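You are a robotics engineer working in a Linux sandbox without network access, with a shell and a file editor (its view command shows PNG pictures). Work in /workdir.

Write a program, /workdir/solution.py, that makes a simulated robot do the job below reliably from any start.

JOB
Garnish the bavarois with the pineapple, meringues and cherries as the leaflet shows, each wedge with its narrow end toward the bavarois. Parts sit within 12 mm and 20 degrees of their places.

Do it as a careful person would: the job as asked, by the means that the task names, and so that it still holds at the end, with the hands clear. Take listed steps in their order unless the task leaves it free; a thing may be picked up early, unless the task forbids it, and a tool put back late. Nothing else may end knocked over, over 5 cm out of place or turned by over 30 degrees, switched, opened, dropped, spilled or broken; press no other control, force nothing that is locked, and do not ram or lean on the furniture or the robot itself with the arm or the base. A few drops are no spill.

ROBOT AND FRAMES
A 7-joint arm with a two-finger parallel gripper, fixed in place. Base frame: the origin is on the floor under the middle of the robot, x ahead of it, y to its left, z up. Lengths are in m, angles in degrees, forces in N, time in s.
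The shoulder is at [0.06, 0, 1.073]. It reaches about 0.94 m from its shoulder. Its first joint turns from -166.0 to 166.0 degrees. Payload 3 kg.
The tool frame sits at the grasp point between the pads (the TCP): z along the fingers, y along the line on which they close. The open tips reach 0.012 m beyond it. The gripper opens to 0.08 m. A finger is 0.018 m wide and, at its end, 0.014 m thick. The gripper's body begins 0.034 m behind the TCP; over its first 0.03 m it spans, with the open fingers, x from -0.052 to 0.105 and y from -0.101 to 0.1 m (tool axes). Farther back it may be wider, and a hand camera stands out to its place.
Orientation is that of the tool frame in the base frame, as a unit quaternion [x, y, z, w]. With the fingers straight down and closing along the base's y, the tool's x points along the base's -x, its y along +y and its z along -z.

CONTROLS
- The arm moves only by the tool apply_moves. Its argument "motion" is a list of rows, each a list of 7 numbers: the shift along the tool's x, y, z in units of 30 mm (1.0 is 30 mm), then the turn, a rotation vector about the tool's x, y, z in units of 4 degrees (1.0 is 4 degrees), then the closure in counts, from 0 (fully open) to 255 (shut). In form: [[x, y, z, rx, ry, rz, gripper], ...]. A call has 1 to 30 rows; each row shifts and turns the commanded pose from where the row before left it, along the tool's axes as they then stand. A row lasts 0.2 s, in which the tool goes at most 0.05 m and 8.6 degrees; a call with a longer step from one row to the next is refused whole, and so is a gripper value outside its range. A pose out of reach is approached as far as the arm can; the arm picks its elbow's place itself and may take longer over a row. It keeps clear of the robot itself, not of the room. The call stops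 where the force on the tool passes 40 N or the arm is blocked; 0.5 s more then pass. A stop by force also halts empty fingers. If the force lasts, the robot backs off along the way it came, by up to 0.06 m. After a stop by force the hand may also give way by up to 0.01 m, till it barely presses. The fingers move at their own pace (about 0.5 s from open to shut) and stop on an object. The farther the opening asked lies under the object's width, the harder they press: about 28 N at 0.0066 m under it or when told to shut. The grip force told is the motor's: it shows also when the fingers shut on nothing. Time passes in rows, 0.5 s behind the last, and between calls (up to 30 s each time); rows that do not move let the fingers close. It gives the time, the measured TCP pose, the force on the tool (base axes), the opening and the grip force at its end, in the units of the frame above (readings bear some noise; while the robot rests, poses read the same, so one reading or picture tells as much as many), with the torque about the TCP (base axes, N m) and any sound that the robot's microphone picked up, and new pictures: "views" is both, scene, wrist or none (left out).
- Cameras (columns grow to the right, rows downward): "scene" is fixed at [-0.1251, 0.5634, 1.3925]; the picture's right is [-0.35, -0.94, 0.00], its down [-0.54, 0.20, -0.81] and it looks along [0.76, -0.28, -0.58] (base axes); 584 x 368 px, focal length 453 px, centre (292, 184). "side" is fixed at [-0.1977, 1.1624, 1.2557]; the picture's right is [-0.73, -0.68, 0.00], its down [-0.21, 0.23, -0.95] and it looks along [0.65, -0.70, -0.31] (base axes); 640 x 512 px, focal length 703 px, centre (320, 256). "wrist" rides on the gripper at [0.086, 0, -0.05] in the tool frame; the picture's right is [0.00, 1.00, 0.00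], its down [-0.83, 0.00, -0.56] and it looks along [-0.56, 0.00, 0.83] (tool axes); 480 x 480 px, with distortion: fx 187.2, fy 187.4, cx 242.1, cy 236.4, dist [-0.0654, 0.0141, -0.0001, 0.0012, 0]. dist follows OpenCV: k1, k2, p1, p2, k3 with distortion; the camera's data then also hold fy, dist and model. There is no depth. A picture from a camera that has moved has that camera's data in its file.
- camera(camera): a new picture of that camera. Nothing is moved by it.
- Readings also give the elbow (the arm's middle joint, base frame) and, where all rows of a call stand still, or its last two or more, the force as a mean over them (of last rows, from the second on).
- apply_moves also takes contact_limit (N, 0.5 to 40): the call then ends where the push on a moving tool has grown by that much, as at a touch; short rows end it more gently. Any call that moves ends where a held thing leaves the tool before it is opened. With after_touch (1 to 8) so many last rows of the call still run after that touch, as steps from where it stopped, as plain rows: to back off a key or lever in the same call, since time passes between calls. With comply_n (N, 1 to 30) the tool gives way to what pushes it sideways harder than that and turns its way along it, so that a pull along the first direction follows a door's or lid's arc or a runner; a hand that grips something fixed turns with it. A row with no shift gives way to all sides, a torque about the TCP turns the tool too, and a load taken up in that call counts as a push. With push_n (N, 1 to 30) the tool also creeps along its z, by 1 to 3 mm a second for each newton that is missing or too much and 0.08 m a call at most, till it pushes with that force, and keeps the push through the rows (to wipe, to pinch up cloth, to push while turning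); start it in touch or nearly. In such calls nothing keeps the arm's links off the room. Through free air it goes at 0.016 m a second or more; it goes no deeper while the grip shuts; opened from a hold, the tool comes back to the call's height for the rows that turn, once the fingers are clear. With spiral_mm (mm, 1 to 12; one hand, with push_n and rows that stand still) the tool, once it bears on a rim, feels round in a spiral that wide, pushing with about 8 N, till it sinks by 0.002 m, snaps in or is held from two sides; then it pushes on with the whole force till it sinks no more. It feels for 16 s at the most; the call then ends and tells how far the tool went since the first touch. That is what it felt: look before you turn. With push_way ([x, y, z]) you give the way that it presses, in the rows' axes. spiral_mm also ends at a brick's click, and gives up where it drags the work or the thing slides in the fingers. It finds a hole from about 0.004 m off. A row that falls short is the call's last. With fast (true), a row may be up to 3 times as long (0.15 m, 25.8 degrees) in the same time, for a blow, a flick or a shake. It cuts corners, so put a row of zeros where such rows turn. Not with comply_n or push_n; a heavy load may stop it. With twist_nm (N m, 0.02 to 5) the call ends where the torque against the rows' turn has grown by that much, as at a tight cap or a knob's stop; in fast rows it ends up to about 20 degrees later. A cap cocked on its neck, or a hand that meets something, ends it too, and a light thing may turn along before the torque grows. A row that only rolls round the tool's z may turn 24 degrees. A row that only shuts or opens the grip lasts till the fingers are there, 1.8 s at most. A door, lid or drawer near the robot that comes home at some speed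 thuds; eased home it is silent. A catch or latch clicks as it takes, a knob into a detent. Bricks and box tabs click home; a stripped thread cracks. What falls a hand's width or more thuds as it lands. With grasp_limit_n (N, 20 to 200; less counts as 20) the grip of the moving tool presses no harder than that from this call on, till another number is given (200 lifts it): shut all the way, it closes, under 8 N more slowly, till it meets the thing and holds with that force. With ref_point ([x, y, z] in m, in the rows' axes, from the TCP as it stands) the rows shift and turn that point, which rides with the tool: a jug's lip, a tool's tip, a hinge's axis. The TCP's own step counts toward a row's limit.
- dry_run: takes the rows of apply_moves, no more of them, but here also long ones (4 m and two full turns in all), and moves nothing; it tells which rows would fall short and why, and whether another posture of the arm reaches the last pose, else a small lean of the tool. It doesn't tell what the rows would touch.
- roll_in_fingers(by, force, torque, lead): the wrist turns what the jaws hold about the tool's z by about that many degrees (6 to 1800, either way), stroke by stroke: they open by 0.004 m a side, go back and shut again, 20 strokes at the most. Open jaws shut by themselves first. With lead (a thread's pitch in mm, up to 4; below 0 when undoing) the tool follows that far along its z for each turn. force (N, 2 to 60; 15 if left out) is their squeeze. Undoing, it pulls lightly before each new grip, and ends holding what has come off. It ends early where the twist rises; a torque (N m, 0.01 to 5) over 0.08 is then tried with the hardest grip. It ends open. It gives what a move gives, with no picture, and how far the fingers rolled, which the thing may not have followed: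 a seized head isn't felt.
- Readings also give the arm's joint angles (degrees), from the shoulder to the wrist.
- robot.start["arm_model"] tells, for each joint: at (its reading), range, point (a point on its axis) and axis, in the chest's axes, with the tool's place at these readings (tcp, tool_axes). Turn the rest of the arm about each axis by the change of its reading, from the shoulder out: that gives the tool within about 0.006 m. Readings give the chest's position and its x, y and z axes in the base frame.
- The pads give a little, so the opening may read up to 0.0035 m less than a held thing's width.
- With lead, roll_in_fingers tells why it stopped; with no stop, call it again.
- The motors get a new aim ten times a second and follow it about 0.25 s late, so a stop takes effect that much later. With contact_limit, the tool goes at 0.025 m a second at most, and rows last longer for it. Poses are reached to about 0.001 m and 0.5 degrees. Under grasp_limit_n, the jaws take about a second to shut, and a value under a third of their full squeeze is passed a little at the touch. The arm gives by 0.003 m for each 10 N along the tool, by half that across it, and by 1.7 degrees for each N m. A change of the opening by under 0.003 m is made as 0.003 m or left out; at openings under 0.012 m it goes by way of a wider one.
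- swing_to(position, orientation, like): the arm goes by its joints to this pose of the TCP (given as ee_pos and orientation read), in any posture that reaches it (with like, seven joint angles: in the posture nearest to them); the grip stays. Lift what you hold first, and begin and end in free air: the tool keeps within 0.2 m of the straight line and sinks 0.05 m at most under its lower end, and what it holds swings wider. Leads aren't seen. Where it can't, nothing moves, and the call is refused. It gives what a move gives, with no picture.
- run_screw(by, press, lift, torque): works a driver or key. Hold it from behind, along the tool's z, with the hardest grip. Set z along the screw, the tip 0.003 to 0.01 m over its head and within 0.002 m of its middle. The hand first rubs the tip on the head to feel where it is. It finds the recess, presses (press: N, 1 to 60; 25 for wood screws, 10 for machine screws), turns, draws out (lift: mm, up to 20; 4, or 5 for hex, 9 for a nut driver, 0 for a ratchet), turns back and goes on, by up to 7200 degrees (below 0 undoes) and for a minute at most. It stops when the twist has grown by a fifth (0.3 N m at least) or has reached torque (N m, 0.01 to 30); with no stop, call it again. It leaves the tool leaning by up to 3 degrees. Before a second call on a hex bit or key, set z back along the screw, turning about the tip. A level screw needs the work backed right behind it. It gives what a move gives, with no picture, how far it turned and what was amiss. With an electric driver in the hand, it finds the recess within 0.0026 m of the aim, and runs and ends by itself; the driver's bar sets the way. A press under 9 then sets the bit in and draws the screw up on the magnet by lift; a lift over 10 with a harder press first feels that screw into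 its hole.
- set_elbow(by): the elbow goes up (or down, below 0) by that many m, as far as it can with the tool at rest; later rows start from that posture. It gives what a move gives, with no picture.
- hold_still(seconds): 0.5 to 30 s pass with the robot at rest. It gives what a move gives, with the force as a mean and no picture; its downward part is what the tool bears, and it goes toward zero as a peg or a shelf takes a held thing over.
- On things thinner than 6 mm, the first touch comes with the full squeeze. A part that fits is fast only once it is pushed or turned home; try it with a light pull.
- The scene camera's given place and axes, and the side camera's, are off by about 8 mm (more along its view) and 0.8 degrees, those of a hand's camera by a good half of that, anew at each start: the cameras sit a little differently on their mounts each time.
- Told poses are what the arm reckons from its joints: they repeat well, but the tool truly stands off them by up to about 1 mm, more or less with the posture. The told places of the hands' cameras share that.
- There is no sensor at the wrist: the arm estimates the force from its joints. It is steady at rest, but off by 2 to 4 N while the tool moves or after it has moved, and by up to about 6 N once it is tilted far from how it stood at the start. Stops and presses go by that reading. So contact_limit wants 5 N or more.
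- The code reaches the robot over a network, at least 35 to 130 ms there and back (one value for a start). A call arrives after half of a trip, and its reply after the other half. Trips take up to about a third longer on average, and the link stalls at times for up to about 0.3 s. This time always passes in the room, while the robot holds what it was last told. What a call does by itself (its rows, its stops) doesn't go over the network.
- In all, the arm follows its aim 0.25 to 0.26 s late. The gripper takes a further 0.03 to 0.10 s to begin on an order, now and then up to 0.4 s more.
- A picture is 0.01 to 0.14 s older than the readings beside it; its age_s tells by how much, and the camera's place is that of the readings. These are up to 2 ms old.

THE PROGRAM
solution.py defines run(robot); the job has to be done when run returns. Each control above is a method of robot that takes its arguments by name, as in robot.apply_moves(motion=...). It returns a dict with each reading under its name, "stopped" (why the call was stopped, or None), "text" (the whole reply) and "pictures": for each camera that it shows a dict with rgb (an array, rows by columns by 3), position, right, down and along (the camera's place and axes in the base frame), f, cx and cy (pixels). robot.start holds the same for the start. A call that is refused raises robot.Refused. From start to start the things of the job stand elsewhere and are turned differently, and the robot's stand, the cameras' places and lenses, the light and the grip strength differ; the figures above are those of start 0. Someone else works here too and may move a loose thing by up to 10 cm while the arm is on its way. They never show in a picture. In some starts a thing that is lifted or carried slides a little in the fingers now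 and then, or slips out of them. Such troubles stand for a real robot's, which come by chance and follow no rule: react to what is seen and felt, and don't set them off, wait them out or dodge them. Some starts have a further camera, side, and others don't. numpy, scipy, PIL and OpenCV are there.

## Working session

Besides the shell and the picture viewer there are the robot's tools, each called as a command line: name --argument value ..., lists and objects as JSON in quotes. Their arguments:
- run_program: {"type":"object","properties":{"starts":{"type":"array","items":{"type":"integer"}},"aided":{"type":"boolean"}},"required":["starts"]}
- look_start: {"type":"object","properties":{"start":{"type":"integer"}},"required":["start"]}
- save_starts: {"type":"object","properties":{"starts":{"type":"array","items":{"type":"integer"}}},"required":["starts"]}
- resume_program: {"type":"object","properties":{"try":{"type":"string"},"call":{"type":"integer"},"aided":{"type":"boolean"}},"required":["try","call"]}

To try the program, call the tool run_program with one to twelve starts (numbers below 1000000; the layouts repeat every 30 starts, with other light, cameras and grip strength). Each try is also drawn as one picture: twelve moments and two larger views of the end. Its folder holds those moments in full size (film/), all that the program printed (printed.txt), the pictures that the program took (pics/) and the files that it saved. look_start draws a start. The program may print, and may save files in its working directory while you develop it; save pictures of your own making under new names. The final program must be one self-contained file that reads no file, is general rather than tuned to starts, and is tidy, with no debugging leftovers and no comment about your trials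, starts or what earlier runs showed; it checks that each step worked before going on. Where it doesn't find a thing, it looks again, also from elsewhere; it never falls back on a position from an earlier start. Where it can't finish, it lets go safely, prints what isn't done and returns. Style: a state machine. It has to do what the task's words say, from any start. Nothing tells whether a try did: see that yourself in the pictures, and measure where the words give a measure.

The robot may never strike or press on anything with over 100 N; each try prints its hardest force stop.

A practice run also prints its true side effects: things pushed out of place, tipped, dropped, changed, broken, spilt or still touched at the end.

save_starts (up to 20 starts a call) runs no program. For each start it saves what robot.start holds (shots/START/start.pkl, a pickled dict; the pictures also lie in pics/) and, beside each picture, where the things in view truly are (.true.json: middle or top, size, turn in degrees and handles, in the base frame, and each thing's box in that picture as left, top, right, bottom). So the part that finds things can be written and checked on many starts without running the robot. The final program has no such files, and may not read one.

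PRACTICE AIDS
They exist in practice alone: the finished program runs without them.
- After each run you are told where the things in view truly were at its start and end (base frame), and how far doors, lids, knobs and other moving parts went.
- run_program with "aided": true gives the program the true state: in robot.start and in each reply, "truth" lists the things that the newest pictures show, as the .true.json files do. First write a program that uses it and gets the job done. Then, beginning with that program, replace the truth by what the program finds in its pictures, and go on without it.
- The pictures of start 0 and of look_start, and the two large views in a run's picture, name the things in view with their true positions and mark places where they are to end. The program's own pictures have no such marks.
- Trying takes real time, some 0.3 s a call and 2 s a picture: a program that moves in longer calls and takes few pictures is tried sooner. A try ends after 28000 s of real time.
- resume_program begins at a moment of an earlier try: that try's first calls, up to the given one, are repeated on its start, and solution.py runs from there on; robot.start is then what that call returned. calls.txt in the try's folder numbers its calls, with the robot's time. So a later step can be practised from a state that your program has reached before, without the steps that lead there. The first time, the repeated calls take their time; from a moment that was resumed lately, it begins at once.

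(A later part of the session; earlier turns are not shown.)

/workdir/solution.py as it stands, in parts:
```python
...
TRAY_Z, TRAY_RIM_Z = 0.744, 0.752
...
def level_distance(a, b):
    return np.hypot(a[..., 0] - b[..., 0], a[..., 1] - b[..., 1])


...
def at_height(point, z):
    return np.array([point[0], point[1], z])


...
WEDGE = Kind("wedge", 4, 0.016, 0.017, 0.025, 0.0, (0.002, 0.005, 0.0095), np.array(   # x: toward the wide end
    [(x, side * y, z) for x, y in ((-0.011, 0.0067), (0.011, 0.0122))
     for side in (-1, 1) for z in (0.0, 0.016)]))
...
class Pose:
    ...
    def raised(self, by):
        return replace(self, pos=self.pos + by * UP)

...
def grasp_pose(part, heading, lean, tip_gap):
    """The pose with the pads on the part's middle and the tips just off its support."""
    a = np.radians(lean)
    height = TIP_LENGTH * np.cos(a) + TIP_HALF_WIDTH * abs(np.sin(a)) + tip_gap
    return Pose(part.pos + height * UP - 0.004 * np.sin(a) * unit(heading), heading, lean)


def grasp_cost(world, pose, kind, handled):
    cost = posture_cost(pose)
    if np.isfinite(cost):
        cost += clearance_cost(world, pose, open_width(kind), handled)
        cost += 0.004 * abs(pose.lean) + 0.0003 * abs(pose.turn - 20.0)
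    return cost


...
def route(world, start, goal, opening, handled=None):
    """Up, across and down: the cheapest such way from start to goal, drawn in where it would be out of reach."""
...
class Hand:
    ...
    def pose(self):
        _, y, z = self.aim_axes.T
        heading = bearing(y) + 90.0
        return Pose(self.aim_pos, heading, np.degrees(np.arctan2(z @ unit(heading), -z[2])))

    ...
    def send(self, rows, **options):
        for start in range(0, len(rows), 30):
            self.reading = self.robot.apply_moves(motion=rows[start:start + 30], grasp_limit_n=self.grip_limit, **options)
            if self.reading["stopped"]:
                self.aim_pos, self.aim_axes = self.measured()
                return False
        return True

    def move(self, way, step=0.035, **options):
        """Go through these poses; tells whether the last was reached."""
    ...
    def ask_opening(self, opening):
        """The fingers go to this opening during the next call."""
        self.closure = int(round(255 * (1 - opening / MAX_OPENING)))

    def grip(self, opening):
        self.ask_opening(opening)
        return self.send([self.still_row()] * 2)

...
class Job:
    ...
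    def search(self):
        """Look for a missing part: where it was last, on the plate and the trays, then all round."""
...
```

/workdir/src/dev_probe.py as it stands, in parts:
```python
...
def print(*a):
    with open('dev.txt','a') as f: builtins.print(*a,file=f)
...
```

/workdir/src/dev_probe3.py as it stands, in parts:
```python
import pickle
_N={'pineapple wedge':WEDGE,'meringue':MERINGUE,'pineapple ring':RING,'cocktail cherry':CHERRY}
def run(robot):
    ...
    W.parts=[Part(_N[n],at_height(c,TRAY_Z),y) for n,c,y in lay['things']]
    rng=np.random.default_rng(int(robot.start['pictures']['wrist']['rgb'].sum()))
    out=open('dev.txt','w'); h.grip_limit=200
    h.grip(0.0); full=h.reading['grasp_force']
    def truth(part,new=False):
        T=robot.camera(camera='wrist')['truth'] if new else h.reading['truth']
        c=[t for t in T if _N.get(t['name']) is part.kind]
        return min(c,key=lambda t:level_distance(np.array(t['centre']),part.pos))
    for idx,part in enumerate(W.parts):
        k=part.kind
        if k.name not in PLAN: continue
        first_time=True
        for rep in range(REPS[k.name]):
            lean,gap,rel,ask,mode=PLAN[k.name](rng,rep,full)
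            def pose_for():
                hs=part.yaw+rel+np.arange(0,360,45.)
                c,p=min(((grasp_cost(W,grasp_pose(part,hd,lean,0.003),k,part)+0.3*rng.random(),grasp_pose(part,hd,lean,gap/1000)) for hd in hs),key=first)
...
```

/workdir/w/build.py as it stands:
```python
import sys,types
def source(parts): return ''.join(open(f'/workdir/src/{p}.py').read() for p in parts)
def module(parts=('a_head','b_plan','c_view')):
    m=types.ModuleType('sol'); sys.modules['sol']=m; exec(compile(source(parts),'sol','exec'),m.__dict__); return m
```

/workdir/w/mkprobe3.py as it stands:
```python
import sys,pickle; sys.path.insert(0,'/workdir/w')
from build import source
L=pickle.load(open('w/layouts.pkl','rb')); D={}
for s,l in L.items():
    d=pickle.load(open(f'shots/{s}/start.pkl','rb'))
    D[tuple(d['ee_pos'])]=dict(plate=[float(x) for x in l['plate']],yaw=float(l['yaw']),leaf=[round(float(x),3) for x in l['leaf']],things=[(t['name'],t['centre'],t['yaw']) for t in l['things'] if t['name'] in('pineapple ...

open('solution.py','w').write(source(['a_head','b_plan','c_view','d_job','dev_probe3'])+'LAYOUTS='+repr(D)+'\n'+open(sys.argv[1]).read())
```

```bash
cd /workdir; for d in runs/020*; do echo $d; cat $d/dev.txt | sed 's/meringue/m/; s/lean 20 gap 3.0 //; s/mode a//'; done
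```

```text
runs/020_start29
m2 rep 0 full 31.1 rel 16 ask 23.6  | 25.0 9.7 1.2 then 25.0 9.7 | yaw 0 up 12 tilt 0 
m2 rep 1 full 31.1 rel 12 ask 23.6  | 25.0 7.6 1.1 then 25.0 7.9 | yaw 0 up 12 tilt 0 
m2 rep 2 full 31.1 rel 41 ask 23.6  | 24.9 7.3 1.1 then 24.9 7.2 | yaw 0 up 13 tilt 1 
m5 rep 0 full 31.1 rel 350 ask 23.6  | 23.7 0.4 1.3 then 23.7 0.0 | yaw 0 up 0 tilt 0 STOP
m8 rep 0 full 31.1 rel 120 ask 23.6  | 23.2 0.1 1.4 then 23.2 0.0 | yaw 1 up 0 tilt 0 STOP
m11 rep 0 full 31.1 rel 42 ask 23.6  | 25.3 10.2 1.0 then 25.3 10.4 | yaw 1 up 13 tilt 0 
m11 rep 1 full 31.1 rel 299 ask 23.6  | 24.8 11.8 1.0 then 24.4 7.5 | yaw 1 up 13 tilt 0 
m11 rep 2 full 31.1 rel 288 ask 23.6  | 24.3 3.1 1.2 then 24.3 2.8 | yaw 0 up 13 tilt 0 
runs/020_start32
m2 rep 0 full 34.0 rel 352 ask 23.6  | 24.4 7.8 1.8 then 24.4 7.6 | yaw -1 up 13 tilt 0 
m2 rep 1 full 34.0 rel 322 ask 23.6  | 24.6 5.4 1.1 then 24.6 5.4 | yaw -1 up 12 tilt 0 
m2 rep 2 full 34.0 rel 40 ask 23.6  | 18.9 21.2 1.5 then 23.2 0.1 | yaw 23 up 0 tilt 0 STOP
m5 rep 0 full 34.0 rel 236 ask 23.6  | 20.9 7.4 1.2 then 23.9 0.2 | yaw 0 up 0 tilt 0 STOP
m8 rep 0 full 34.0 rel 271 ask 23.6  | 22.3 5.7 1.3 then 23.7 0.1 | yaw 0 up 0 tilt 0 STOP
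m11 rep 0 full 34.0 rel 235 ask 23.6  | 23.0 1.2 1.1 then 23.2 0.1 | yaw 0 up 0 tilt 0 STOP
runs/020_start33
m2 rep 0 full 17.4 rel 338 ask 23.6  | 26.1 8.1 1.2 then 26.1 7.8 | yaw 1 up 13 tilt 0 
m2 rep 1 full 17.4 rel 318 ask 23.6  | 25.8 6.4 1.2 then 25.8 6.2 | yaw -1 up 13 tilt 0 
m2 rep 2 full 17.4 rel 1 ask 23.6  | 25.5 5.4 1.1 then 25.5 5.9 | yaw 0 up 12 tilt 0 
m5 rep 0 full 17.4 rel 296 ask 23.6  | 26.1 8.1 1.2 then 26.1 8.4 | yaw 1 up 13 tilt 2 
m5 rep 1 full 17.4 rel 103 ask 23.6  | 25.8 7.0 1.2 then 25.8 7.4 | yaw -1 up 13 tilt 0 
m5 rep 2 full 17.4 rel 130 ask 23.6  | 26.4 8.1 1.1 then 26.4 8.7 | yaw 0 up 12 tilt 0 
m8 rep 0 full 17.4 rel 337 ask 23.6  | 25.8 7.5 1.2 then 25.8 7.4 | yaw 0 up 13 tilt 2 
m8 rep 1 full 17.4 rel 330 ask 23.6  | 25.5 5.8 1.1 then 25.5 6.2 | yaw 0 up 13 tilt 2 
m8 rep 2 full 17.4 rel 323 ask 23.6  | 25.5 4.5 1.2 then 25.5 4.5 | yaw 0 up 13 tilt 0 
m 11 touch
m 11 touch
m 11 touch
runs/020_start4
m2 rep 0 full 33.4 rel 30 ask 23.6  | 24.9 8.4 1.2 then 24.9 8.4 | yaw 0 up 13 tilt 0 
m2 rep 1 full 33.4 rel 30 ask 23.6  | 24.6 8.7 1.2 then 24.6 8.7 | yaw -1 up 13 tilt 1 
m5 rep 0 full 33.4 rel 42 ask 23.6  | 24.9 9.3 1.2 then 24.9 9.4 | yaw 1 up 13 tilt 0 
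m5 rep 1 full 33.4 rel 347 ask 23.6  | 25.2 9.2 1.3 then 25.2 9.2 | yaw -1 up 13 tilt 0 
m5 rep 2 full 33.4 rel 39 ask 23.6  | 24.9 6.9 1.2 then 24.9 6.8 | yaw 1 up 14 tilt 1 
m8 rep 0 full 33.4 rel 42 ask 23.6  | 25.2 9.8 1.3 then 24.9 9.2 | yaw 1 up 13 tilt 4 
m8 rep 1 full 33.4 rel 38 ask 23.6  | 24.9 8.3 1.3 then 24.9 7.9 | yaw 1 up 13 tilt 0 
m8 rep 2 full 33.4 rel 8 ask 23.6  | 24.9 9.8 1.2 then 24.9 9.7 | yaw 1 up 13 tilt 0 
m11 rep 0 full 33.4 rel 22 ask 23.6  | 25.2 11.6 1.2 then 25.2 11.8 | yaw 0 up 14 tilt 0 
m11 rep 1 full 33.4 rel 291 ask 23.6  | 25.5 10.2 1.2 then 25.5 10.4 | yaw 1 up 13 tilt 5 
m11 rep 2 full 33.4 rel 320 ask 23.6  | 25.2 10.6 1.2 then 25.2 11.0 | yaw -1 up 12 tilt 0 
runs/020_start59
m2 rep 0 full 30.5 rel 115 ask 23.6  | 25.5 7.1 1.2 then 25.4 7.7 | yaw 1 up 12 tilt 1 
m2 rep 1 full 30.5 rel 353 ask 23.6  | 25.5 8.1 1.2 then 25.5 8.3 | yaw -1 up 13 tilt 2 
m2 rep 2 full 30.5 rel 25 ask 23.6  | 25.7 8.0 1.2 then 25.7 8.2 | yaw -1 up 12 tilt 0 
m5 rep 0 full 30.5 rel 332 ask 23.6  | 25.5 6.9 1.2 then 25.5 7.3 | yaw 1 up 12 tilt 0 
m5 rep 1 full 30.5 rel 137 ask 23.6  | 25.5 7.4 1.2 then 25.5 8.0 | yaw -1 up 13 tilt 4 
m 5 touch
m8 rep 0 full 30.5 rel 338 ask 23.6  | 25.5 7.4 1.2 then 25.5 8.2 | yaw 0 up 12 tilt 0 
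m8 rep 1 full 30.5 rel 10 ask 23.6  | 25.6 8.0 1.2 then 25.6 7.9 | yaw 1 up 13 tilt 0 
m8 rep 2 full 30.5 rel 357 ask 23.6  | 25.1 6.0 1.1 then 25.1 6.0 | yaw -1 up 13 tilt 1 
m 11 touch
m 11 touch
m11 rep 2 full 30.5 rel 287 ask 23.6  | 25.5 9.5 1.0 then 25.5 9.1 | yaw -1 up 13 tilt 0 
runs/020_start89
m2 rep 0 full 16.6 rel 39 ask 23.6  | 25.4 8.9 1.3 then 25.4 8.8 | yaw 2 up 13 tilt 1 
m2 rep 1 full 16.6 rel 36 ask 23.6  | 25.1 8.9 1.4 then 25.1 8.2 | yaw 0 up 12 tilt 0 
m2 rep 2 full 16.6 rel 48 ask 23.6  | 25.1 6.9 1.7 then 25.1 7.1 | yaw 0 up 13 tilt 0 
m5 rep 0 full 16.6 rel 343 ask 23.6  | 24.8 6.9 1.9 then 24.8 6.9 | yaw 0 up 12 tilt 0 
m5 rep 1 full 16.6 rel 51 ask 23.6  | 24.8 7.5 1.8 then 24.8 7.0 | yaw 0 up 12 tilt 0 
m5 rep 2 full 16.6 rel 318 ask 23.6  | 24.8 8.2 1.3 then 24.8 8.2 | yaw 2 up 13 tilt 4 
m8 rep 0 full 16.6 rel 359 ask 23.6  | 24.8 8.3 1.3 then 24.8 7.7 | yaw 0 up 12 tilt 0 
m8 rep 1 full 16.6 rel 23 ask 23.6  | 24.8 7.6 1.9 then 24.8 7.7 | yaw 0 up 12 tilt 0 
m8 rep 2 full 16.6 rel 29 ask 23.6  | 24.8 6.2 1.4 then 24.8 6.7 | yaw -2 up 12 tilt 1 
m11 rep 0 full 16.6 rel 308 ask 23.6  | 25.4 8.2 1.9 then 25.4 8.9 | yaw 0 up 13 tilt 0 
m11 rep 1 full 16.6 rel 40 ask 23.6  | 25.1 7.7 1.9 then 25.1 7.9 | yaw 2 up 13 tilt 0 
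m11 rep 2 full 16.6 rel 292 ask 23.6  | 24.8 7.3 1.2 then 24.8 7.1 | yaw 0 up 13 tilt 0 
```

```bash
cd /workdir; sed -i 's/rng=np.random.default_rng(int(robot.start.*/rng=np.random.default_rng()/' src/dev_probe3.py
cat > /tmp/plan.py <<'E'
MODES=[('plain',22.6),('plain',24.6),('two',23.6),('ramp',23.6),('moving',23.6),('limit',23.6),('plain',21.6),('ramp',22.6)]
_o=list(np.random.default_rng().permutation(len(MODES)))
def _plan(r,rep,full):
    if rep==0: _plan.m=MODES[_o.pop()]
    return (20,3,r.uniform(0,45),_plan.m[1],_plan.m[0])
PLAN={'meringue':_plan}
REPS={'meringue':2}
def cnt(o): return int(round(255*(1-o/0.08)))
def CLOSE(h,ask,mode):
    if mode=='plain': h.grip(ask)
    if mode=='two': h.grip(0.0305); h.grip(ask)
    if mode=='ramp':
        h.ask_opening(ask); h.send([[0,0,0.002*(-1)**i,0,0,0,cnt(ask+0.0033*i)] for i in (4,3,2,1,0)]+[[0,0,0.002*(-1)**i,0,0,0,cnt(ask)] for i in (0,1)])
    if mode=='moving':
        h.ask_opening(ask); h.send([[0,0,0.01*(-1)**i,0,0,0,cnt(ask)] for i in range(4)])
    if mode=='limit':
        h.grip_limit=20; h.grip(ask)
    else: h.grip_limit=200
_C=CLOSE
def CLOSE(h,ask,mode):
    h.grip_limit=200; _C(h,ask,mode)
E
python3 w/mkprobe3.py /tmp/plan.py; python3 -c "compile(open('/workdir/solution.py').read(),'s','exec')"
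```

```text
(no output)
```

run_program --starts '[32,32,32,32]' --aided true

```text
start 32: the program ran to its end; ended at 79 s after 50 calls; force stops 0; side effects: garnish meringue1 broken; garnish meringue2 broken; garnish meringue3 broken; picture: runs/021_start32/film.png
truly, at the start (base frame, m): pineapple ring middle [0.338, 0.486, 0.751], turned -66.0 degrees; pineapple wedge middle [0.218, 0.384, 0.752], turned -46.0 degrees; meringue middle [0.803, 0.035, 0.757], turned -46.0 degrees; cocktail cherry middle [0.718, -0.048, 0.753], turned -46.0 degrees; pineapple wedge middle [0.182, 0.467, 0.752], turned 34.0 degrees; meringue middle [0.741, 0.1, 0.757], turned -46.0 degrees; cocktail cherry middle [0.655, 0.017, 0.753], turned -46.0 degrees; pineapple wedge middle [0.284, 0.413, 0.752], turned 139.0 degrees; meringue middle [0.759, -0.008, 0.757], turned -46.0 degrees; cocktail cherry middle [0.679, -0.084, 0.753], turned -46.0 degrees; pineapple wedge middle [0.248, 0.496, 0.752], turned -126.0 degrees; meringue middle [0.696, 0.057, 0.757], turned -46.0 degrees; cocktail cherry middle [0.617, -0.02, 0.753], turned -46.0 degrees; baking tray middle [0.269, 0.456, 0.746], turned -66.0 degrees; leaflet middle [0.616, 0.546, 0.873], turned -55.0 degrees; bavarois middle [0.518, 0.214, 0.779], turned -45.0 degrees
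truly, at the end (base frame, m): pineapple ring middle [0.338, 0.486, 0.751], turned -66.0 degrees; pineapple wedge middle [0.218, 0.384, 0.752], turned -46.0 degrees; meringue middle [0.802, 0.035, 0.757], turned -46.0 degrees; cocktail cherry middle [0.718, -0.048, 0.753], turned -46.0 degrees; pineapple wedge middle [0.182, 0.467, 0.752], turned 34.0 degrees; meringue middle [0.741, 0.097, 0.757], turned -43.0 degrees; cocktail cherry middle [0.655, 0.017, 0.753], turned -46.0 degrees; pineapple wedge middle [0.284, 0.413, 0.752], turned 139.0 degrees; meringue middle [0.755, -0.007, 0.757], turned -48.0 degrees; cocktail cherry middle [0.679, -0.084, 0.753], turned -46.0 degrees; pineapple wedge middle [0.248, 0.496, 0.752], turned -126.0 degrees; meringue middle [0.697, 0.057, 0.757], turned -45.0 degrees; cocktail cherry middle [0.617, -0.02, 0.753], turned -46.0 degrees; baking tray middle [0.711, 0.008, 0.746], turned -46.0 degrees; bavarois middle [0.518, 0.214, 0.779], turned -45.0 degrees
```

```bash
cd /workdir; for d in runs/021*; do echo $d; cat $d/dev.txt | sed 's/meringue/m/; s/lean 20 gap 3.0 //'; done
```

```text
runs/021_start32
m2 rep 0 full 34.0 rel 335 ask 23.6 mode limit | 24.6 11.3 1.8 then 24.6 10.5 | yaw 0 up 13 tilt 0 
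m2 rep 1 full 34.0 rel 302 ask 23.6 mode limit | 24.8 11.3 2.0 then 24.8 10.8 | yaw 0 up 13 tilt 1 
m5 rep 0 full 34.0 rel 328 ask 23.6 mode two | 23.9 0.1 2.6 then 23.9 0.0 | yaw 3 up 0 tilt 0 STOP
m8 rep 0 full 34.0 rel 215 ask 22.6 mode plain | 23.0 0.6 1.3 then 23.0 0.0 | yaw -2 up 0 tilt 0 STOP
m11 rep 0 full 34.0 rel 297 ask 23.6 mode moving | 18.2 18.3 1.2 then 23.5 0.0 | yaw 1 up 0 tilt 1 STOP
```

```bash
cd /workdir; python3 - <<'E'
s=open('src/dev_probe3.py').read()
head=s[:s.index('    for idx,part in enumerate(W.parts):')]
body='''    def cnt(o): return int(round(255*(1-o/80)))
    sg=[1]
    def row(c): sg[0]*=-1; return [0,0,0.01*sg[0],0,0,0,c]
    def strobe(ask,froms):
        for n,fr in froms:
            robot.apply_moves(motion=[[0]*6+[cnt(fr)]]); t0=robot.hold_still(seconds=0.5)['clock']
            r=robot.apply_moves(motion=[row(cnt(ask)) for _ in range(n)]); r2=robot.hold_still(seconds=0.5); r3=robot.hold_still(seconds=0.5)
            print('n %d from %d ask %.1f dt %.1f | %.1f/%.1f %s| %.1f/%.1f | %.1f/%.1f'%(n,fr,ask,r['clock']-t0,1000*r['opening'],r['grasp_force'],'STOP' if r['stopped'] else '',1000*r2['opening'],r2['grasp_force'],1000*r3['opening'],r3['grasp_force']),file=out,flush=True)
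    print('full',full,file=out)
    strobe(23.6,[(1,f) for f in (80,70,60,50,40,30)]+[(2,40),(3,40)])
    part=[p for p in W.parts if p.kind is WEDGE][2]
    for _ in range(3):
        hs=[part.yaw,part.yaw+180]
        c,p=min(((grasp_cost(W,grasp_pose(part,hd,l,0.003),WEDGE,part),grasp_pose(part,hd,l,0.003)) for hd in hs for l in (0,15,25)),key=first)
        h.ask_opening(0.045); h.move(route(W,h.pose,p.raised(0.035),0.045)); robot.hold_still(seconds=1.5)
        t=truth(part,True); moved=level_distance(np.array(t['centre']),part.pos)>0.003
        part.pos,part.yaw=at_height(t['centre'],TRAY_Z),t['yaw']
        if not moved: break
    h.move([p],0.005,contact_limit=8)
    print('wedge',file=out)
    strobe(22,[(1,f) for f in (70,62,54,46,38,30)]+[(2,46),(2,30),(3,46),(3,30),(4,30)])
    strobe(23.6,[(1,f) for f in (54,38,30)]+[(2,46),(2,30),(3,46),(3,30),(4,30)])
    h.grip(0.045); h.move([h.pose.raised(0.035)],0.02)
'''
open('src/dev_probe4.py','w').write(head+body)
E
sed 's/dev_probe3/dev_probe4/' w/mkprobe3.py > w/mkprobe4.py; echo > /tmp/empty.py; python3 w/mkprobe4.py /tmp/empty.py;  python3 -c "compile(open('/workdir/solution.py').read(),'s','exec')"
```

```text
(no output)
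```

run_program --starts '[32,4,89]' --aided true

```text
start 32: the program ran to its end; ended at 164 s after 146 calls; force stops 0; side effects: none; picture: runs/022_start32/film.png
truly, at the start (base frame, m): pineapple ring middle [0.338, 0.486, 0.751], turned -66.0 degrees; pineapple wedge middle [0.218, 0.384, 0.752], turned -46.0 degrees; meringue middle [0.803, 0.035, 0.757], turned -46.0 degrees; cocktail cherry middle [0.718, -0.048, 0.753], turned -46.0 degrees; pineapple wedge middle [0.182, 0.467, 0.752], turned 34.0 degrees; meringue middle [0.741, 0.1, 0.757], turned -46.0 degrees; cocktail cherry middle [0.655, 0.017, 0.753], turned -46.0 degrees; pineapple wedge middle [0.284, 0.413, 0.752], turned 139.0 degrees; meringue middle [0.759, -0.008, 0.757], turned -46.0 degrees; cocktail cherry middle [0.679, -0.084, 0.753], turned -46.0 degrees; pineapple wedge middle [0.248, 0.496, 0.752], turned -126.0 degrees; meringue middle [0.696, 0.057, 0.757], turned -46.0 degrees; cocktail cherry middle [0.617, -0.02, 0.753], turned -46.0 degrees; baking tray middle [0.269, 0.456, 0.746], turned -66.0 degrees; leaflet middle [0.616, 0.546, 0.873], turned -55.0 degrees; bavarois middle [0.518, 0.214, 0.779], turned -45.0 degrees
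truly, at the end (base frame, m): pineapple ring middle [0.338, 0.486, 0.751], turned -66.0 degrees; pineapple wedge middle [0.218, 0.384, 0.752], turned -46.0 degrees; meringue middle [0.803, 0.035, 0.757], turned -46.0 degrees; cocktail cherry middle [0.718, -0.048, 0.753], turned -46.0 degrees; pineapple wedge middle [0.182, 0.467, 0.752], turned 34.0 degrees; meringue middle [0.741, 0.1, 0.757], turned -46.0 degrees; cocktail cherry middle [0.655, 0.017, 0.753], turned -46.0 degrees; pineapple wedge middle [0.224, 0.43, 0.752], turned 141.0 degrees; meringue middle [0.759, -0.008, 0.757], turned -46.0 degrees; cocktail cherry middle [0.679, -0.084, 0.753], turned -46.0 degrees; pineapple wedge middle [0.248, 0.496, 0.752], turned -126.0 degrees; meringue middle [0.696, 0.057, 0.757], turned -46.0 degrees; cocktail cherry middle [0.617, -0.02, 0.753], turned -46.0 degrees; baking tray middle [0.269, 0.456, 0.746], turned -66.0 degrees; bavarois middle [0.518, 0.214, 0.779], turned -45.0 degrees; leaflet middle [0.616, 0.546, 0.873], turned -55.0 degrees

start 4: the program ran to its end; ended at 169 s after 143 calls; force stops 0; side effects: none; picture: runs/022_start4/film.png
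truly, at the start (base frame, m): pineapple ring middle [0.024, 0.597, 0.751], turned -4.0 degrees; pineapple wedge middle [0.058, 0.444, 0.752], turned 16.0 degrees; meringue middle [0.649, 0.62, 0.757], turned 8.0 degrees; cocktail cherry middle [0.666, 0.502, 0.753], turned 8.0 degrees; pineapple wedge middle [-0.032, 0.451, 0.752], turned 96.0 degrees; meringue middle [0.56, 0.607, 0.757], turned 8.0 degrees; cocktail cherry middle [0.577, 0.49, 0.753], turned 8.0 degrees; pineapple wedge middle [0.063, 0.515, 0.752], turned -159.0 degrees; meringue middle [0.658, 0.559, 0.757], turned 8.0 degrees; cocktail cherry middle [0.673, 0.45, 0.753], turned 8.0 degrees; pineapple wedge middle [-0.027, 0.522, 0.752], turned -64.0 degrees; meringue middle [0.569, 0.546, 0.757], turned 8.0 degrees; cocktail cherry middle [0.584, 0.437, 0.753], turned 8.0 degrees
truly, at the end (base frame, m): pineapple ring middle [0.024, 0.597, 0.751], turned -4.0 degrees; pineapple wedge middle [0.058, 0.444, 0.752], turned 16.0 degrees; meringue middle [0.649, 0.62, 0.757], turned 8.0 degrees; cocktail cherry middle [0.666, 0.502, 0.753], turned 8.0 degrees; pineapple wedge middle [-0.032, 0.451, 0.752], turned 96.0 degrees; meringue middle [0.56, 0.607, 0.757], turned 8.0 degrees; cocktail cherry middle [0.577, 0.49, 0.753], turned 8.0 degrees; pineapple wedge middle [0.067, 0.517, 0.752], turned -162.0 degrees; meringue middle [0.658, 0.559, 0.757], turned 8.0 degrees; cocktail cherry middle [0.673, 0.45, 0.753], turned 8.0 degrees; pineapple wedge middle [-0.027, 0.522, 0.752], turned -64.0 degrees; meringue middle [0.569, 0.546, 0.757], turned 8.0 degrees; cocktail cherry middle [0.584, 0.437, 0.753], turned 8.0 degrees; baking tray middle [0.018, 0.522, 0.746], turned -4.0 degrees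; bavarois middle [0.315, 0.518, 0.779], turned 0.0 degrees; leaflet middle [0.117, 0.816, 0.873], turned -8.0 degrees

start 89: the program ran to its end; ended at 156 s after 142 calls; force stops 0; side effects: none; picture: runs/022_start89/film.png
truly, at the start (base frame, m): pineapple ring middle [0.417, 0.478, 0.751], turned -35.0 degrees; pineapple wedge middle [0.366, 0.33, 0.752], turned -15.0 degrees; meringue middle [0.887, 0.058, 0.757], turned -40.0 degrees; cocktail cherry middle [0.811, -0.034, 0.753], turned -40.0 degrees; pineapple wedge middle [0.293, 0.382, 0.752], turned 65.0 degrees; meringue middle [0.818, 0.115, 0.757], turned -40.0 degrees; cocktail cherry middle [0.742, 0.024, 0.753], turned -40.0 degrees; pineapple wedge middle [0.408, 0.388, 0.752], turned 170.0 degrees; meringue middle [0.848, 0.01, 0.757], turned -40.0 degrees; cocktail cherry middle [0.777, -0.075, 0.753], turned -40.0 degrees; pineapple wedge middle [0.335, 0.44, 0.752], turned -95.0 degrees; meringue middle [0.778, 0.068, 0.757], turned -40.0 degrees; cocktail cherry middle [0.708, -0.017, 0.753], turned -40.0 degrees; baking tray middle [0.373, 0.417, 0.746], turned -35.0 degrees
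truly, at the end (base frame, m): pineapple ring middle [0.417, 0.478, 0.751], turned -35.0 degrees; pineapple wedge middle [0.366, 0.33, 0.752], turned -15.0 degrees; meringue middle [0.887, 0.058, 0.757], turned -40.0 degrees; cocktail cherry middle [0.811, -0.034, 0.753], turned -40.0 degrees; pineapple wedge middle [0.293, 0.382, 0.752], turned 65.0 degrees; meringue middle [0.818, 0.115, 0.757], turned -40.0 degrees; cocktail cherry middle [0.742, 0.024, 0.753], turned -40.0 degrees; pineapple wedge middle [0.411, 0.387, 0.752], turned 168.0 degrees; meringue middle [0.848, 0.01, 0.757], turned -40.0 degrees; cocktail cherry middle [0.777, -0.075, 0.753], turned -40.0 degrees; pineapple wedge middle [0.335, 0.44, 0.752], turned -95.0 degrees; meringue middle [0.778, 0.068, 0.757], turned -40.0 degrees; cocktail cherry middle [0.708, -0.017, 0.753], turned -40.0 degrees; baking tray middle [0.373, 0.417, 0.746], turned -35.0 degrees; bavarois middle [0.589, 0.214, 0.779], turned -45.0 degrees; leaflet middle [0.592, 0.607, 0.873], turned -42.0 degrees
```

```bash
cd /workdir; for d in runs/022*; do echo $d; cat $d/dev.txt; done
```

```text
runs/022_start32
full 34.0
n 1 from 80 ask 23.6 dt 1.1 | 23.5/0.0 | 23.5/0.1 | 23.5/0.1
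n 1 from 70 ask 23.6 dt 0.9 | 23.5/0.0 | 23.5/0.1 | 23.5/0.0
n 1 from 60 ask 23.6 dt 0.9 | 23.5/0.1 | 23.5/0.0 | 23.5/0.0
n 1 from 50 ask 23.6 dt 0.9 | 23.5/0.1 | 23.5/0.0 | 23.5/0.0
n 1 from 40 ask 23.6 dt 0.9 | 23.5/0.0 | 23.5/0.0 | 23.5/0.1
n 1 from 30 ask 23.6 dt 1.0 | 23.5/0.2 | 23.5/0.1 | 23.5/0.1
n 2 from 40 ask 23.6 dt 1.2 | 23.5/0.0 | 23.5/0.0 | 23.5/0.0
n 3 from 40 ask 23.6 dt 1.4 | 23.5/0.1 | 23.5/0.1 | 23.5/0.0
wedge
n 1 from 70 ask 22.0 dt 1.5 | 23.9/17.2 | 23.9/18.0 | 23.9/17.5
n 1 from 62 ask 22.0 dt 1.2 | 23.9/18.2 | 23.9/18.3 | 23.9/17.9
n 1 from 54 ask 22.0 dt 1.7 | 24.2/17.7 | 24.2/17.7 | 24.2/18.3
n 1 from 46 ask 22.0 dt 1.2 | 24.2/20.4 | 24.2/19.8 | 24.2/20.0
n 1 from 38 ask 22.0 dt 1.5 | 23.9/17.3 | 23.9/17.6 | 23.9/17.3
n 1 from 30 ask 22.0 dt 1.5 | 23.9/17.5 | 23.9/17.8 | 23.9/17.8
n 2 from 46 ask 22.0 dt 1.3 | 23.9/19.0 | 23.9/18.9 | 23.9/18.9
n 2 from 30 ask 22.0 dt 1.1 | 23.9/19.9 | 23.9/19.2 | 23.9/18.9
n 3 from 46 ask 22.0 dt 1.5 | 23.9/15.0 | 23.9/14.0 | 23.9/15.2
n 3 from 30 ask 22.0 dt 1.3 | 23.7/17.2 | 23.7/17.9 | 23.7/18.2
n 4 from 30 ask 22.0 dt 2.0 | 23.9/14.2 | 23.9/14.7 | 23.9/13.6
n 1 from 54 ask 23.6 dt 1.1 | 24.4/9.6 | 24.4/9.7 | 24.4/9.5
n 1 from 38 ask 23.6 dt 0.9 | 24.6/9.2 | 24.6/8.7 | 24.6/9.4
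n 1 from 30 ask 23.6 dt 0.8 | 24.6/8.3 | 24.6/8.4 | 24.6/9.1
n 2 from 46 ask 23.6 dt 1.9 | 24.6/7.9 | 24.6/8.4 | 24.6/8.3
n 2 from 30 ask 23.6 dt 1.4 | 24.4/10.0 | 24.4/9.9 | 24.4/9.9
n 3 from 46 ask 23.6 dt 1.4 | 24.4/10.1 | 24.4/9.6 | 24.4/10.2
n 3 from 30 ask 23.6 dt 1.3 | 24.4/10.2 | 24.4/10.6 | 24.4/10.4
n 4 from 30 ask 23.6 dt 2.0 | 24.6/7.9 | 24.6/7.9 | 24.6/8.0
runs/022_start4
full 33.4
n 1 from 80 ask 23.6 dt 1.2 | 23.0/0.0 | 23.0/0.1 | 23.0/0.1
n 1 from 70 ask 23.6 dt 1.2 | 23.8/0.0 | 23.8/0.1 | 23.8/0.1
n 1 from 60 ask 23.6 dt 1.0 | 23.8/0.1 | 23.8/0.1 | 23.8/0.0
n 1 from 50 ask 23.6 dt 1.0 | 23.8/0.0 | 23.8/0.0 | 23.8/0.1
n 1 from 40 ask 23.6 dt 1.1 | 23.8/0.0 | 23.8/0.1 | 23.8/0.2
n 1 from 30 ask 23.6 dt 1.1 | 23.8/0.0 | 23.8/0.1 | 23.8/0.1
n 2 from 40 ask 23.6 dt 1.2 | 23.8/0.1 | 23.8/0.2 | 23.8/0.1
n 3 from 40 ask 23.6 dt 1.4 | 23.8/0.1 | 23.8/0.0 | 23.8/0.0
wedge
n 1 from 70 ask 22.0 dt 1.1 | 24.6/16.3 | 24.4/15.9 | 24.4/15.7
n 1 from 62 ask 22.0 dt 1.0 | 24.1/16.7 | 24.1/15.7 | 24.1/15.9
n 1 from 54 ask 22.0 dt 1.0 | 24.4/15.6 | 24.1/15.3 | 24.1/15.6
n 1 from 46 ask 22.0 dt 1.0 | 24.4/15.5 | 24.1/15.6 | 24.1/15.8
n 1 from 38 ask 22.0 dt 1.0 | 24.4/15.2 | 24.4/15.7 | 24.4/15.1
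n 1 from 30 ask 22.0 dt 0.8 | 24.4/15.8 | 24.1/15.3 | 24.1/15.4
n 2 from 46 ask 22.0 dt 1.2 | 24.1/14.9 | 24.1/15.7 | 24.1/15.0
n 2 from 30 ask 22.0 dt 1.1 | 24.4/12.3 | 24.4/12.9 | 24.4/12.3
n 3 from 46 ask 22.0 dt 1.4 | 24.1/14.9 | 24.4/14.9 | 24.4/14.5
n 3 from 30 ask 22.0 dt 1.2 | 24.1/15.2 | 24.1/15.8 | 24.1/15.1
n 4 from 30 ask 22.0 dt 1.6 | 24.1/15.5 | 24.1/15.2 | 24.1/15.4
n 1 from 54 ask 23.6 dt 1.1 | 24.9/7.0 | 24.9/6.8 | 24.9/6.8
n 1 from 38 ask 23.6 dt 1.0 | 24.6/9.5 | 24.6/9.6 | 24.6/9.4
n 1 from 30 ask 23.6 dt 0.8 | 24.9/6.3 | 24.9/5.9 | 24.9/6.0
n 2 from 46 ask 23.6 dt 1.4 | 24.6/10.2 | 24.6/9.7 | 24.6/10.2
n 2 from 30 ask 23.6 dt 1.1 | 24.9/6.3 | 24.9/6.3 | 24.9/6.1
n 3 from 46 ask 23.6 dt 1.6 | 24.6/9.3 | 24.6/9.4 | 24.6/9.4
n 3 from 30 ask 23.6 dt 1.4 | 24.9/6.0 | 24.9/5.8 | 24.9/5.4
n 4 from 30 ask 23.6 dt 1.6 | 24.9/7.7 | 24.9/7.9 | 24.9/7.3
runs/022_start89
full 16.6
n 1 from 80 ask 23.6 dt 1.2 | 23.4/0.1 | 23.4/0.1 | 23.4/0.1
n 1 from 70 ask 23.6 dt 1.0 | 23.4/0.0 | 23.4/0.1 | 23.4/0.0
n 1 from 60 ask 23.6 dt 1.0 | 23.4/0.1 | 23.4/0.0 | 23.4/0.0
n 1 from 50 ask 23.6 dt 1.0 | 23.4/0.0 | 23.4/0.2 | 23.4/0.1
n 1 from 40 ask 23.6 dt 1.0 | 23.4/0.0 | 23.4/0.1 | 23.4/0.2
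n 1 from 30 ask 23.6 dt 1.0 | 23.4/0.1 | 23.4/0.1 | 23.4/0.1
n 2 from 40 ask 23.6 dt 1.2 | 23.4/0.0 | 23.4/0.0 | 23.4/0.0
n 3 from 40 ask 23.6 dt 1.4 | 23.4/0.0 | 23.4/0.1 | 23.4/0.1
wedge
n 1 from 70 ask 22.0 dt 1.1 | 24.4/13.8 | 24.4/13.3 | 24.4/13.1
n 1 from 62 ask 22.0 dt 0.9 | 24.4/13.5 | 24.4/14.0 | 24.4/13.9
n 1 from 54 ask 22.0 dt 1.2 | 24.4/13.9 | 24.4/14.3 | 24.4/14.0
n 1 from 46 ask 22.0 dt 1.4 | 24.8/13.8 | 24.8/12.9 | 24.8/13.8
n 1 from 38 ask 22.0 dt 0.9 | 24.8/13.9 | 24.8/13.7 | 24.8/13.7
n 1 from 30 ask 22.0 dt 0.9 | 24.8/14.1 | 24.8/14.5 | 24.8/14.3
n 2 from 46 ask 22.0 dt 1.3 | 24.8/12.9 | 24.8/13.9 | 24.8/13.6
n 2 from 30 ask 22.0 dt 1.3 | 24.8/13.8 | 24.8/13.9 | 24.8/13.7
n 3 from 46 ask 22.0 dt 1.8 | 24.8/13.1 | 24.8/12.5 | 24.8/13.2
n 3 from 30 ask 22.0 dt 1.4 | 24.8/13.9 | 24.8/14.0 | 24.8/14.3
n 4 from 30 ask 22.0 dt 1.6 | 24.8/13.4 | 24.8/13.8 | 24.8/13.7
n 1 from 54 ask 23.6 dt 1.7 | 25.1/7.8 | 25.1/8.2 | 25.1/8.2
n 1 from 38 ask 23.6 dt 1.0 | 25.1/9.7 | 25.1/9.6 | 25.1/9.2
n 1 from 30 ask 23.6 dt 1.0 | 25.1/9.0 | 25.1/9.0 | 25.1/9.6
n 2 from 46 ask 23.6 dt 1.2 | 25.4/7.8 | 25.1/6.8 | 25.1/7.2
n 2 from 30 ask 23.6 dt 1.2 | 25.1/8.9 | 25.1/8.8 | 25.1/9.3
n 3 from 46 ask 23.6 dt 1.4 | 25.1/6.9 | 25.1/7.2 | 25.1/6.7
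n 3 from 30 ask 23.6 dt 1.4 | 25.1/8.6 | 25.1/8.9 | 25.1/8.8
n 4 from 30 ask 23.6 dt 1.4 | 25.1/7.4 | 25.1/7.3 | 25.1/6.9
```

```bash
cd /workdir; cat > /tmp/plan.py <<'E'
MODES=[('plain',23.6),('ramp',23.6),('limit',23.6),('slow',23.6)]
_o=list(np.random.default_rng().permutation(len(MODES)))
def _plan(r,rep,full):
    if rep==0: _plan.m=MODES[_o.pop()]
    return (20,3,r.uniform(0,45),_plan.m[1],_plan.m[0])
PLAN={'meringue':_plan}
REPS={'meringue':2}
def cnt(o): return int(round(255*(1-o/0.08)))
def CLOSE(h,ask,mode):
    h.grip_limit=200
    if mode=='plain': h.grip(ask)
    if mode=='ramp':
        h.ask_opening(ask); h.send([[0,0,0.002*(-1)**i,0,0,0,cnt(ask+0.0033*i)] for i in (4,3,2,1,0)]+[[0,0,0.002*(-1)**i,0,0,0,cnt(ask)] for i in (0,1)])
    if mode=='slow':
        h.grip(0.0285); h.grip_limit=20; h.grip(ask)
    if mode=='limit':
        h.grip_limit=20; h.grip(ask)
E
python3 w/mkprobe3.py /tmp/plan.py; python3 -c "compile(open('/workdir/solution.py').read(),'s','exec')"
cat > w/pin.py <<'E'
import sys,glob,re
for d in sorted(glob.glob('/workdir/runs/%s*'%sys.argv[1])):
    o={}; full=''
    for l in open(d+'/dev.txt'):
        m=re.search(r'(\w+?\d+) rep (\d) full (\S+).* ask (\S+) mode (\S+) \| (\S+) (\S+) (\S+) then (\S+) (\S+) \|.*up (\S+) tilt \d+ ?(\w*)',l)
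        if m: full=m[3]; o.setdefault((m[5],m[4],m[1][-2:]),[]).append('%s/%s %ss%s'%(m[9],m[10],m[8],' X' if float(m[10])<1 or m[12] else ''))
    print(d.split('_')[-1][5:],'F',full,' | '.join('%s %s #%s: %s'%(*k,', '.join(v)) for k,v in sorted(o.items())))
E
```

```text
(no output)
```

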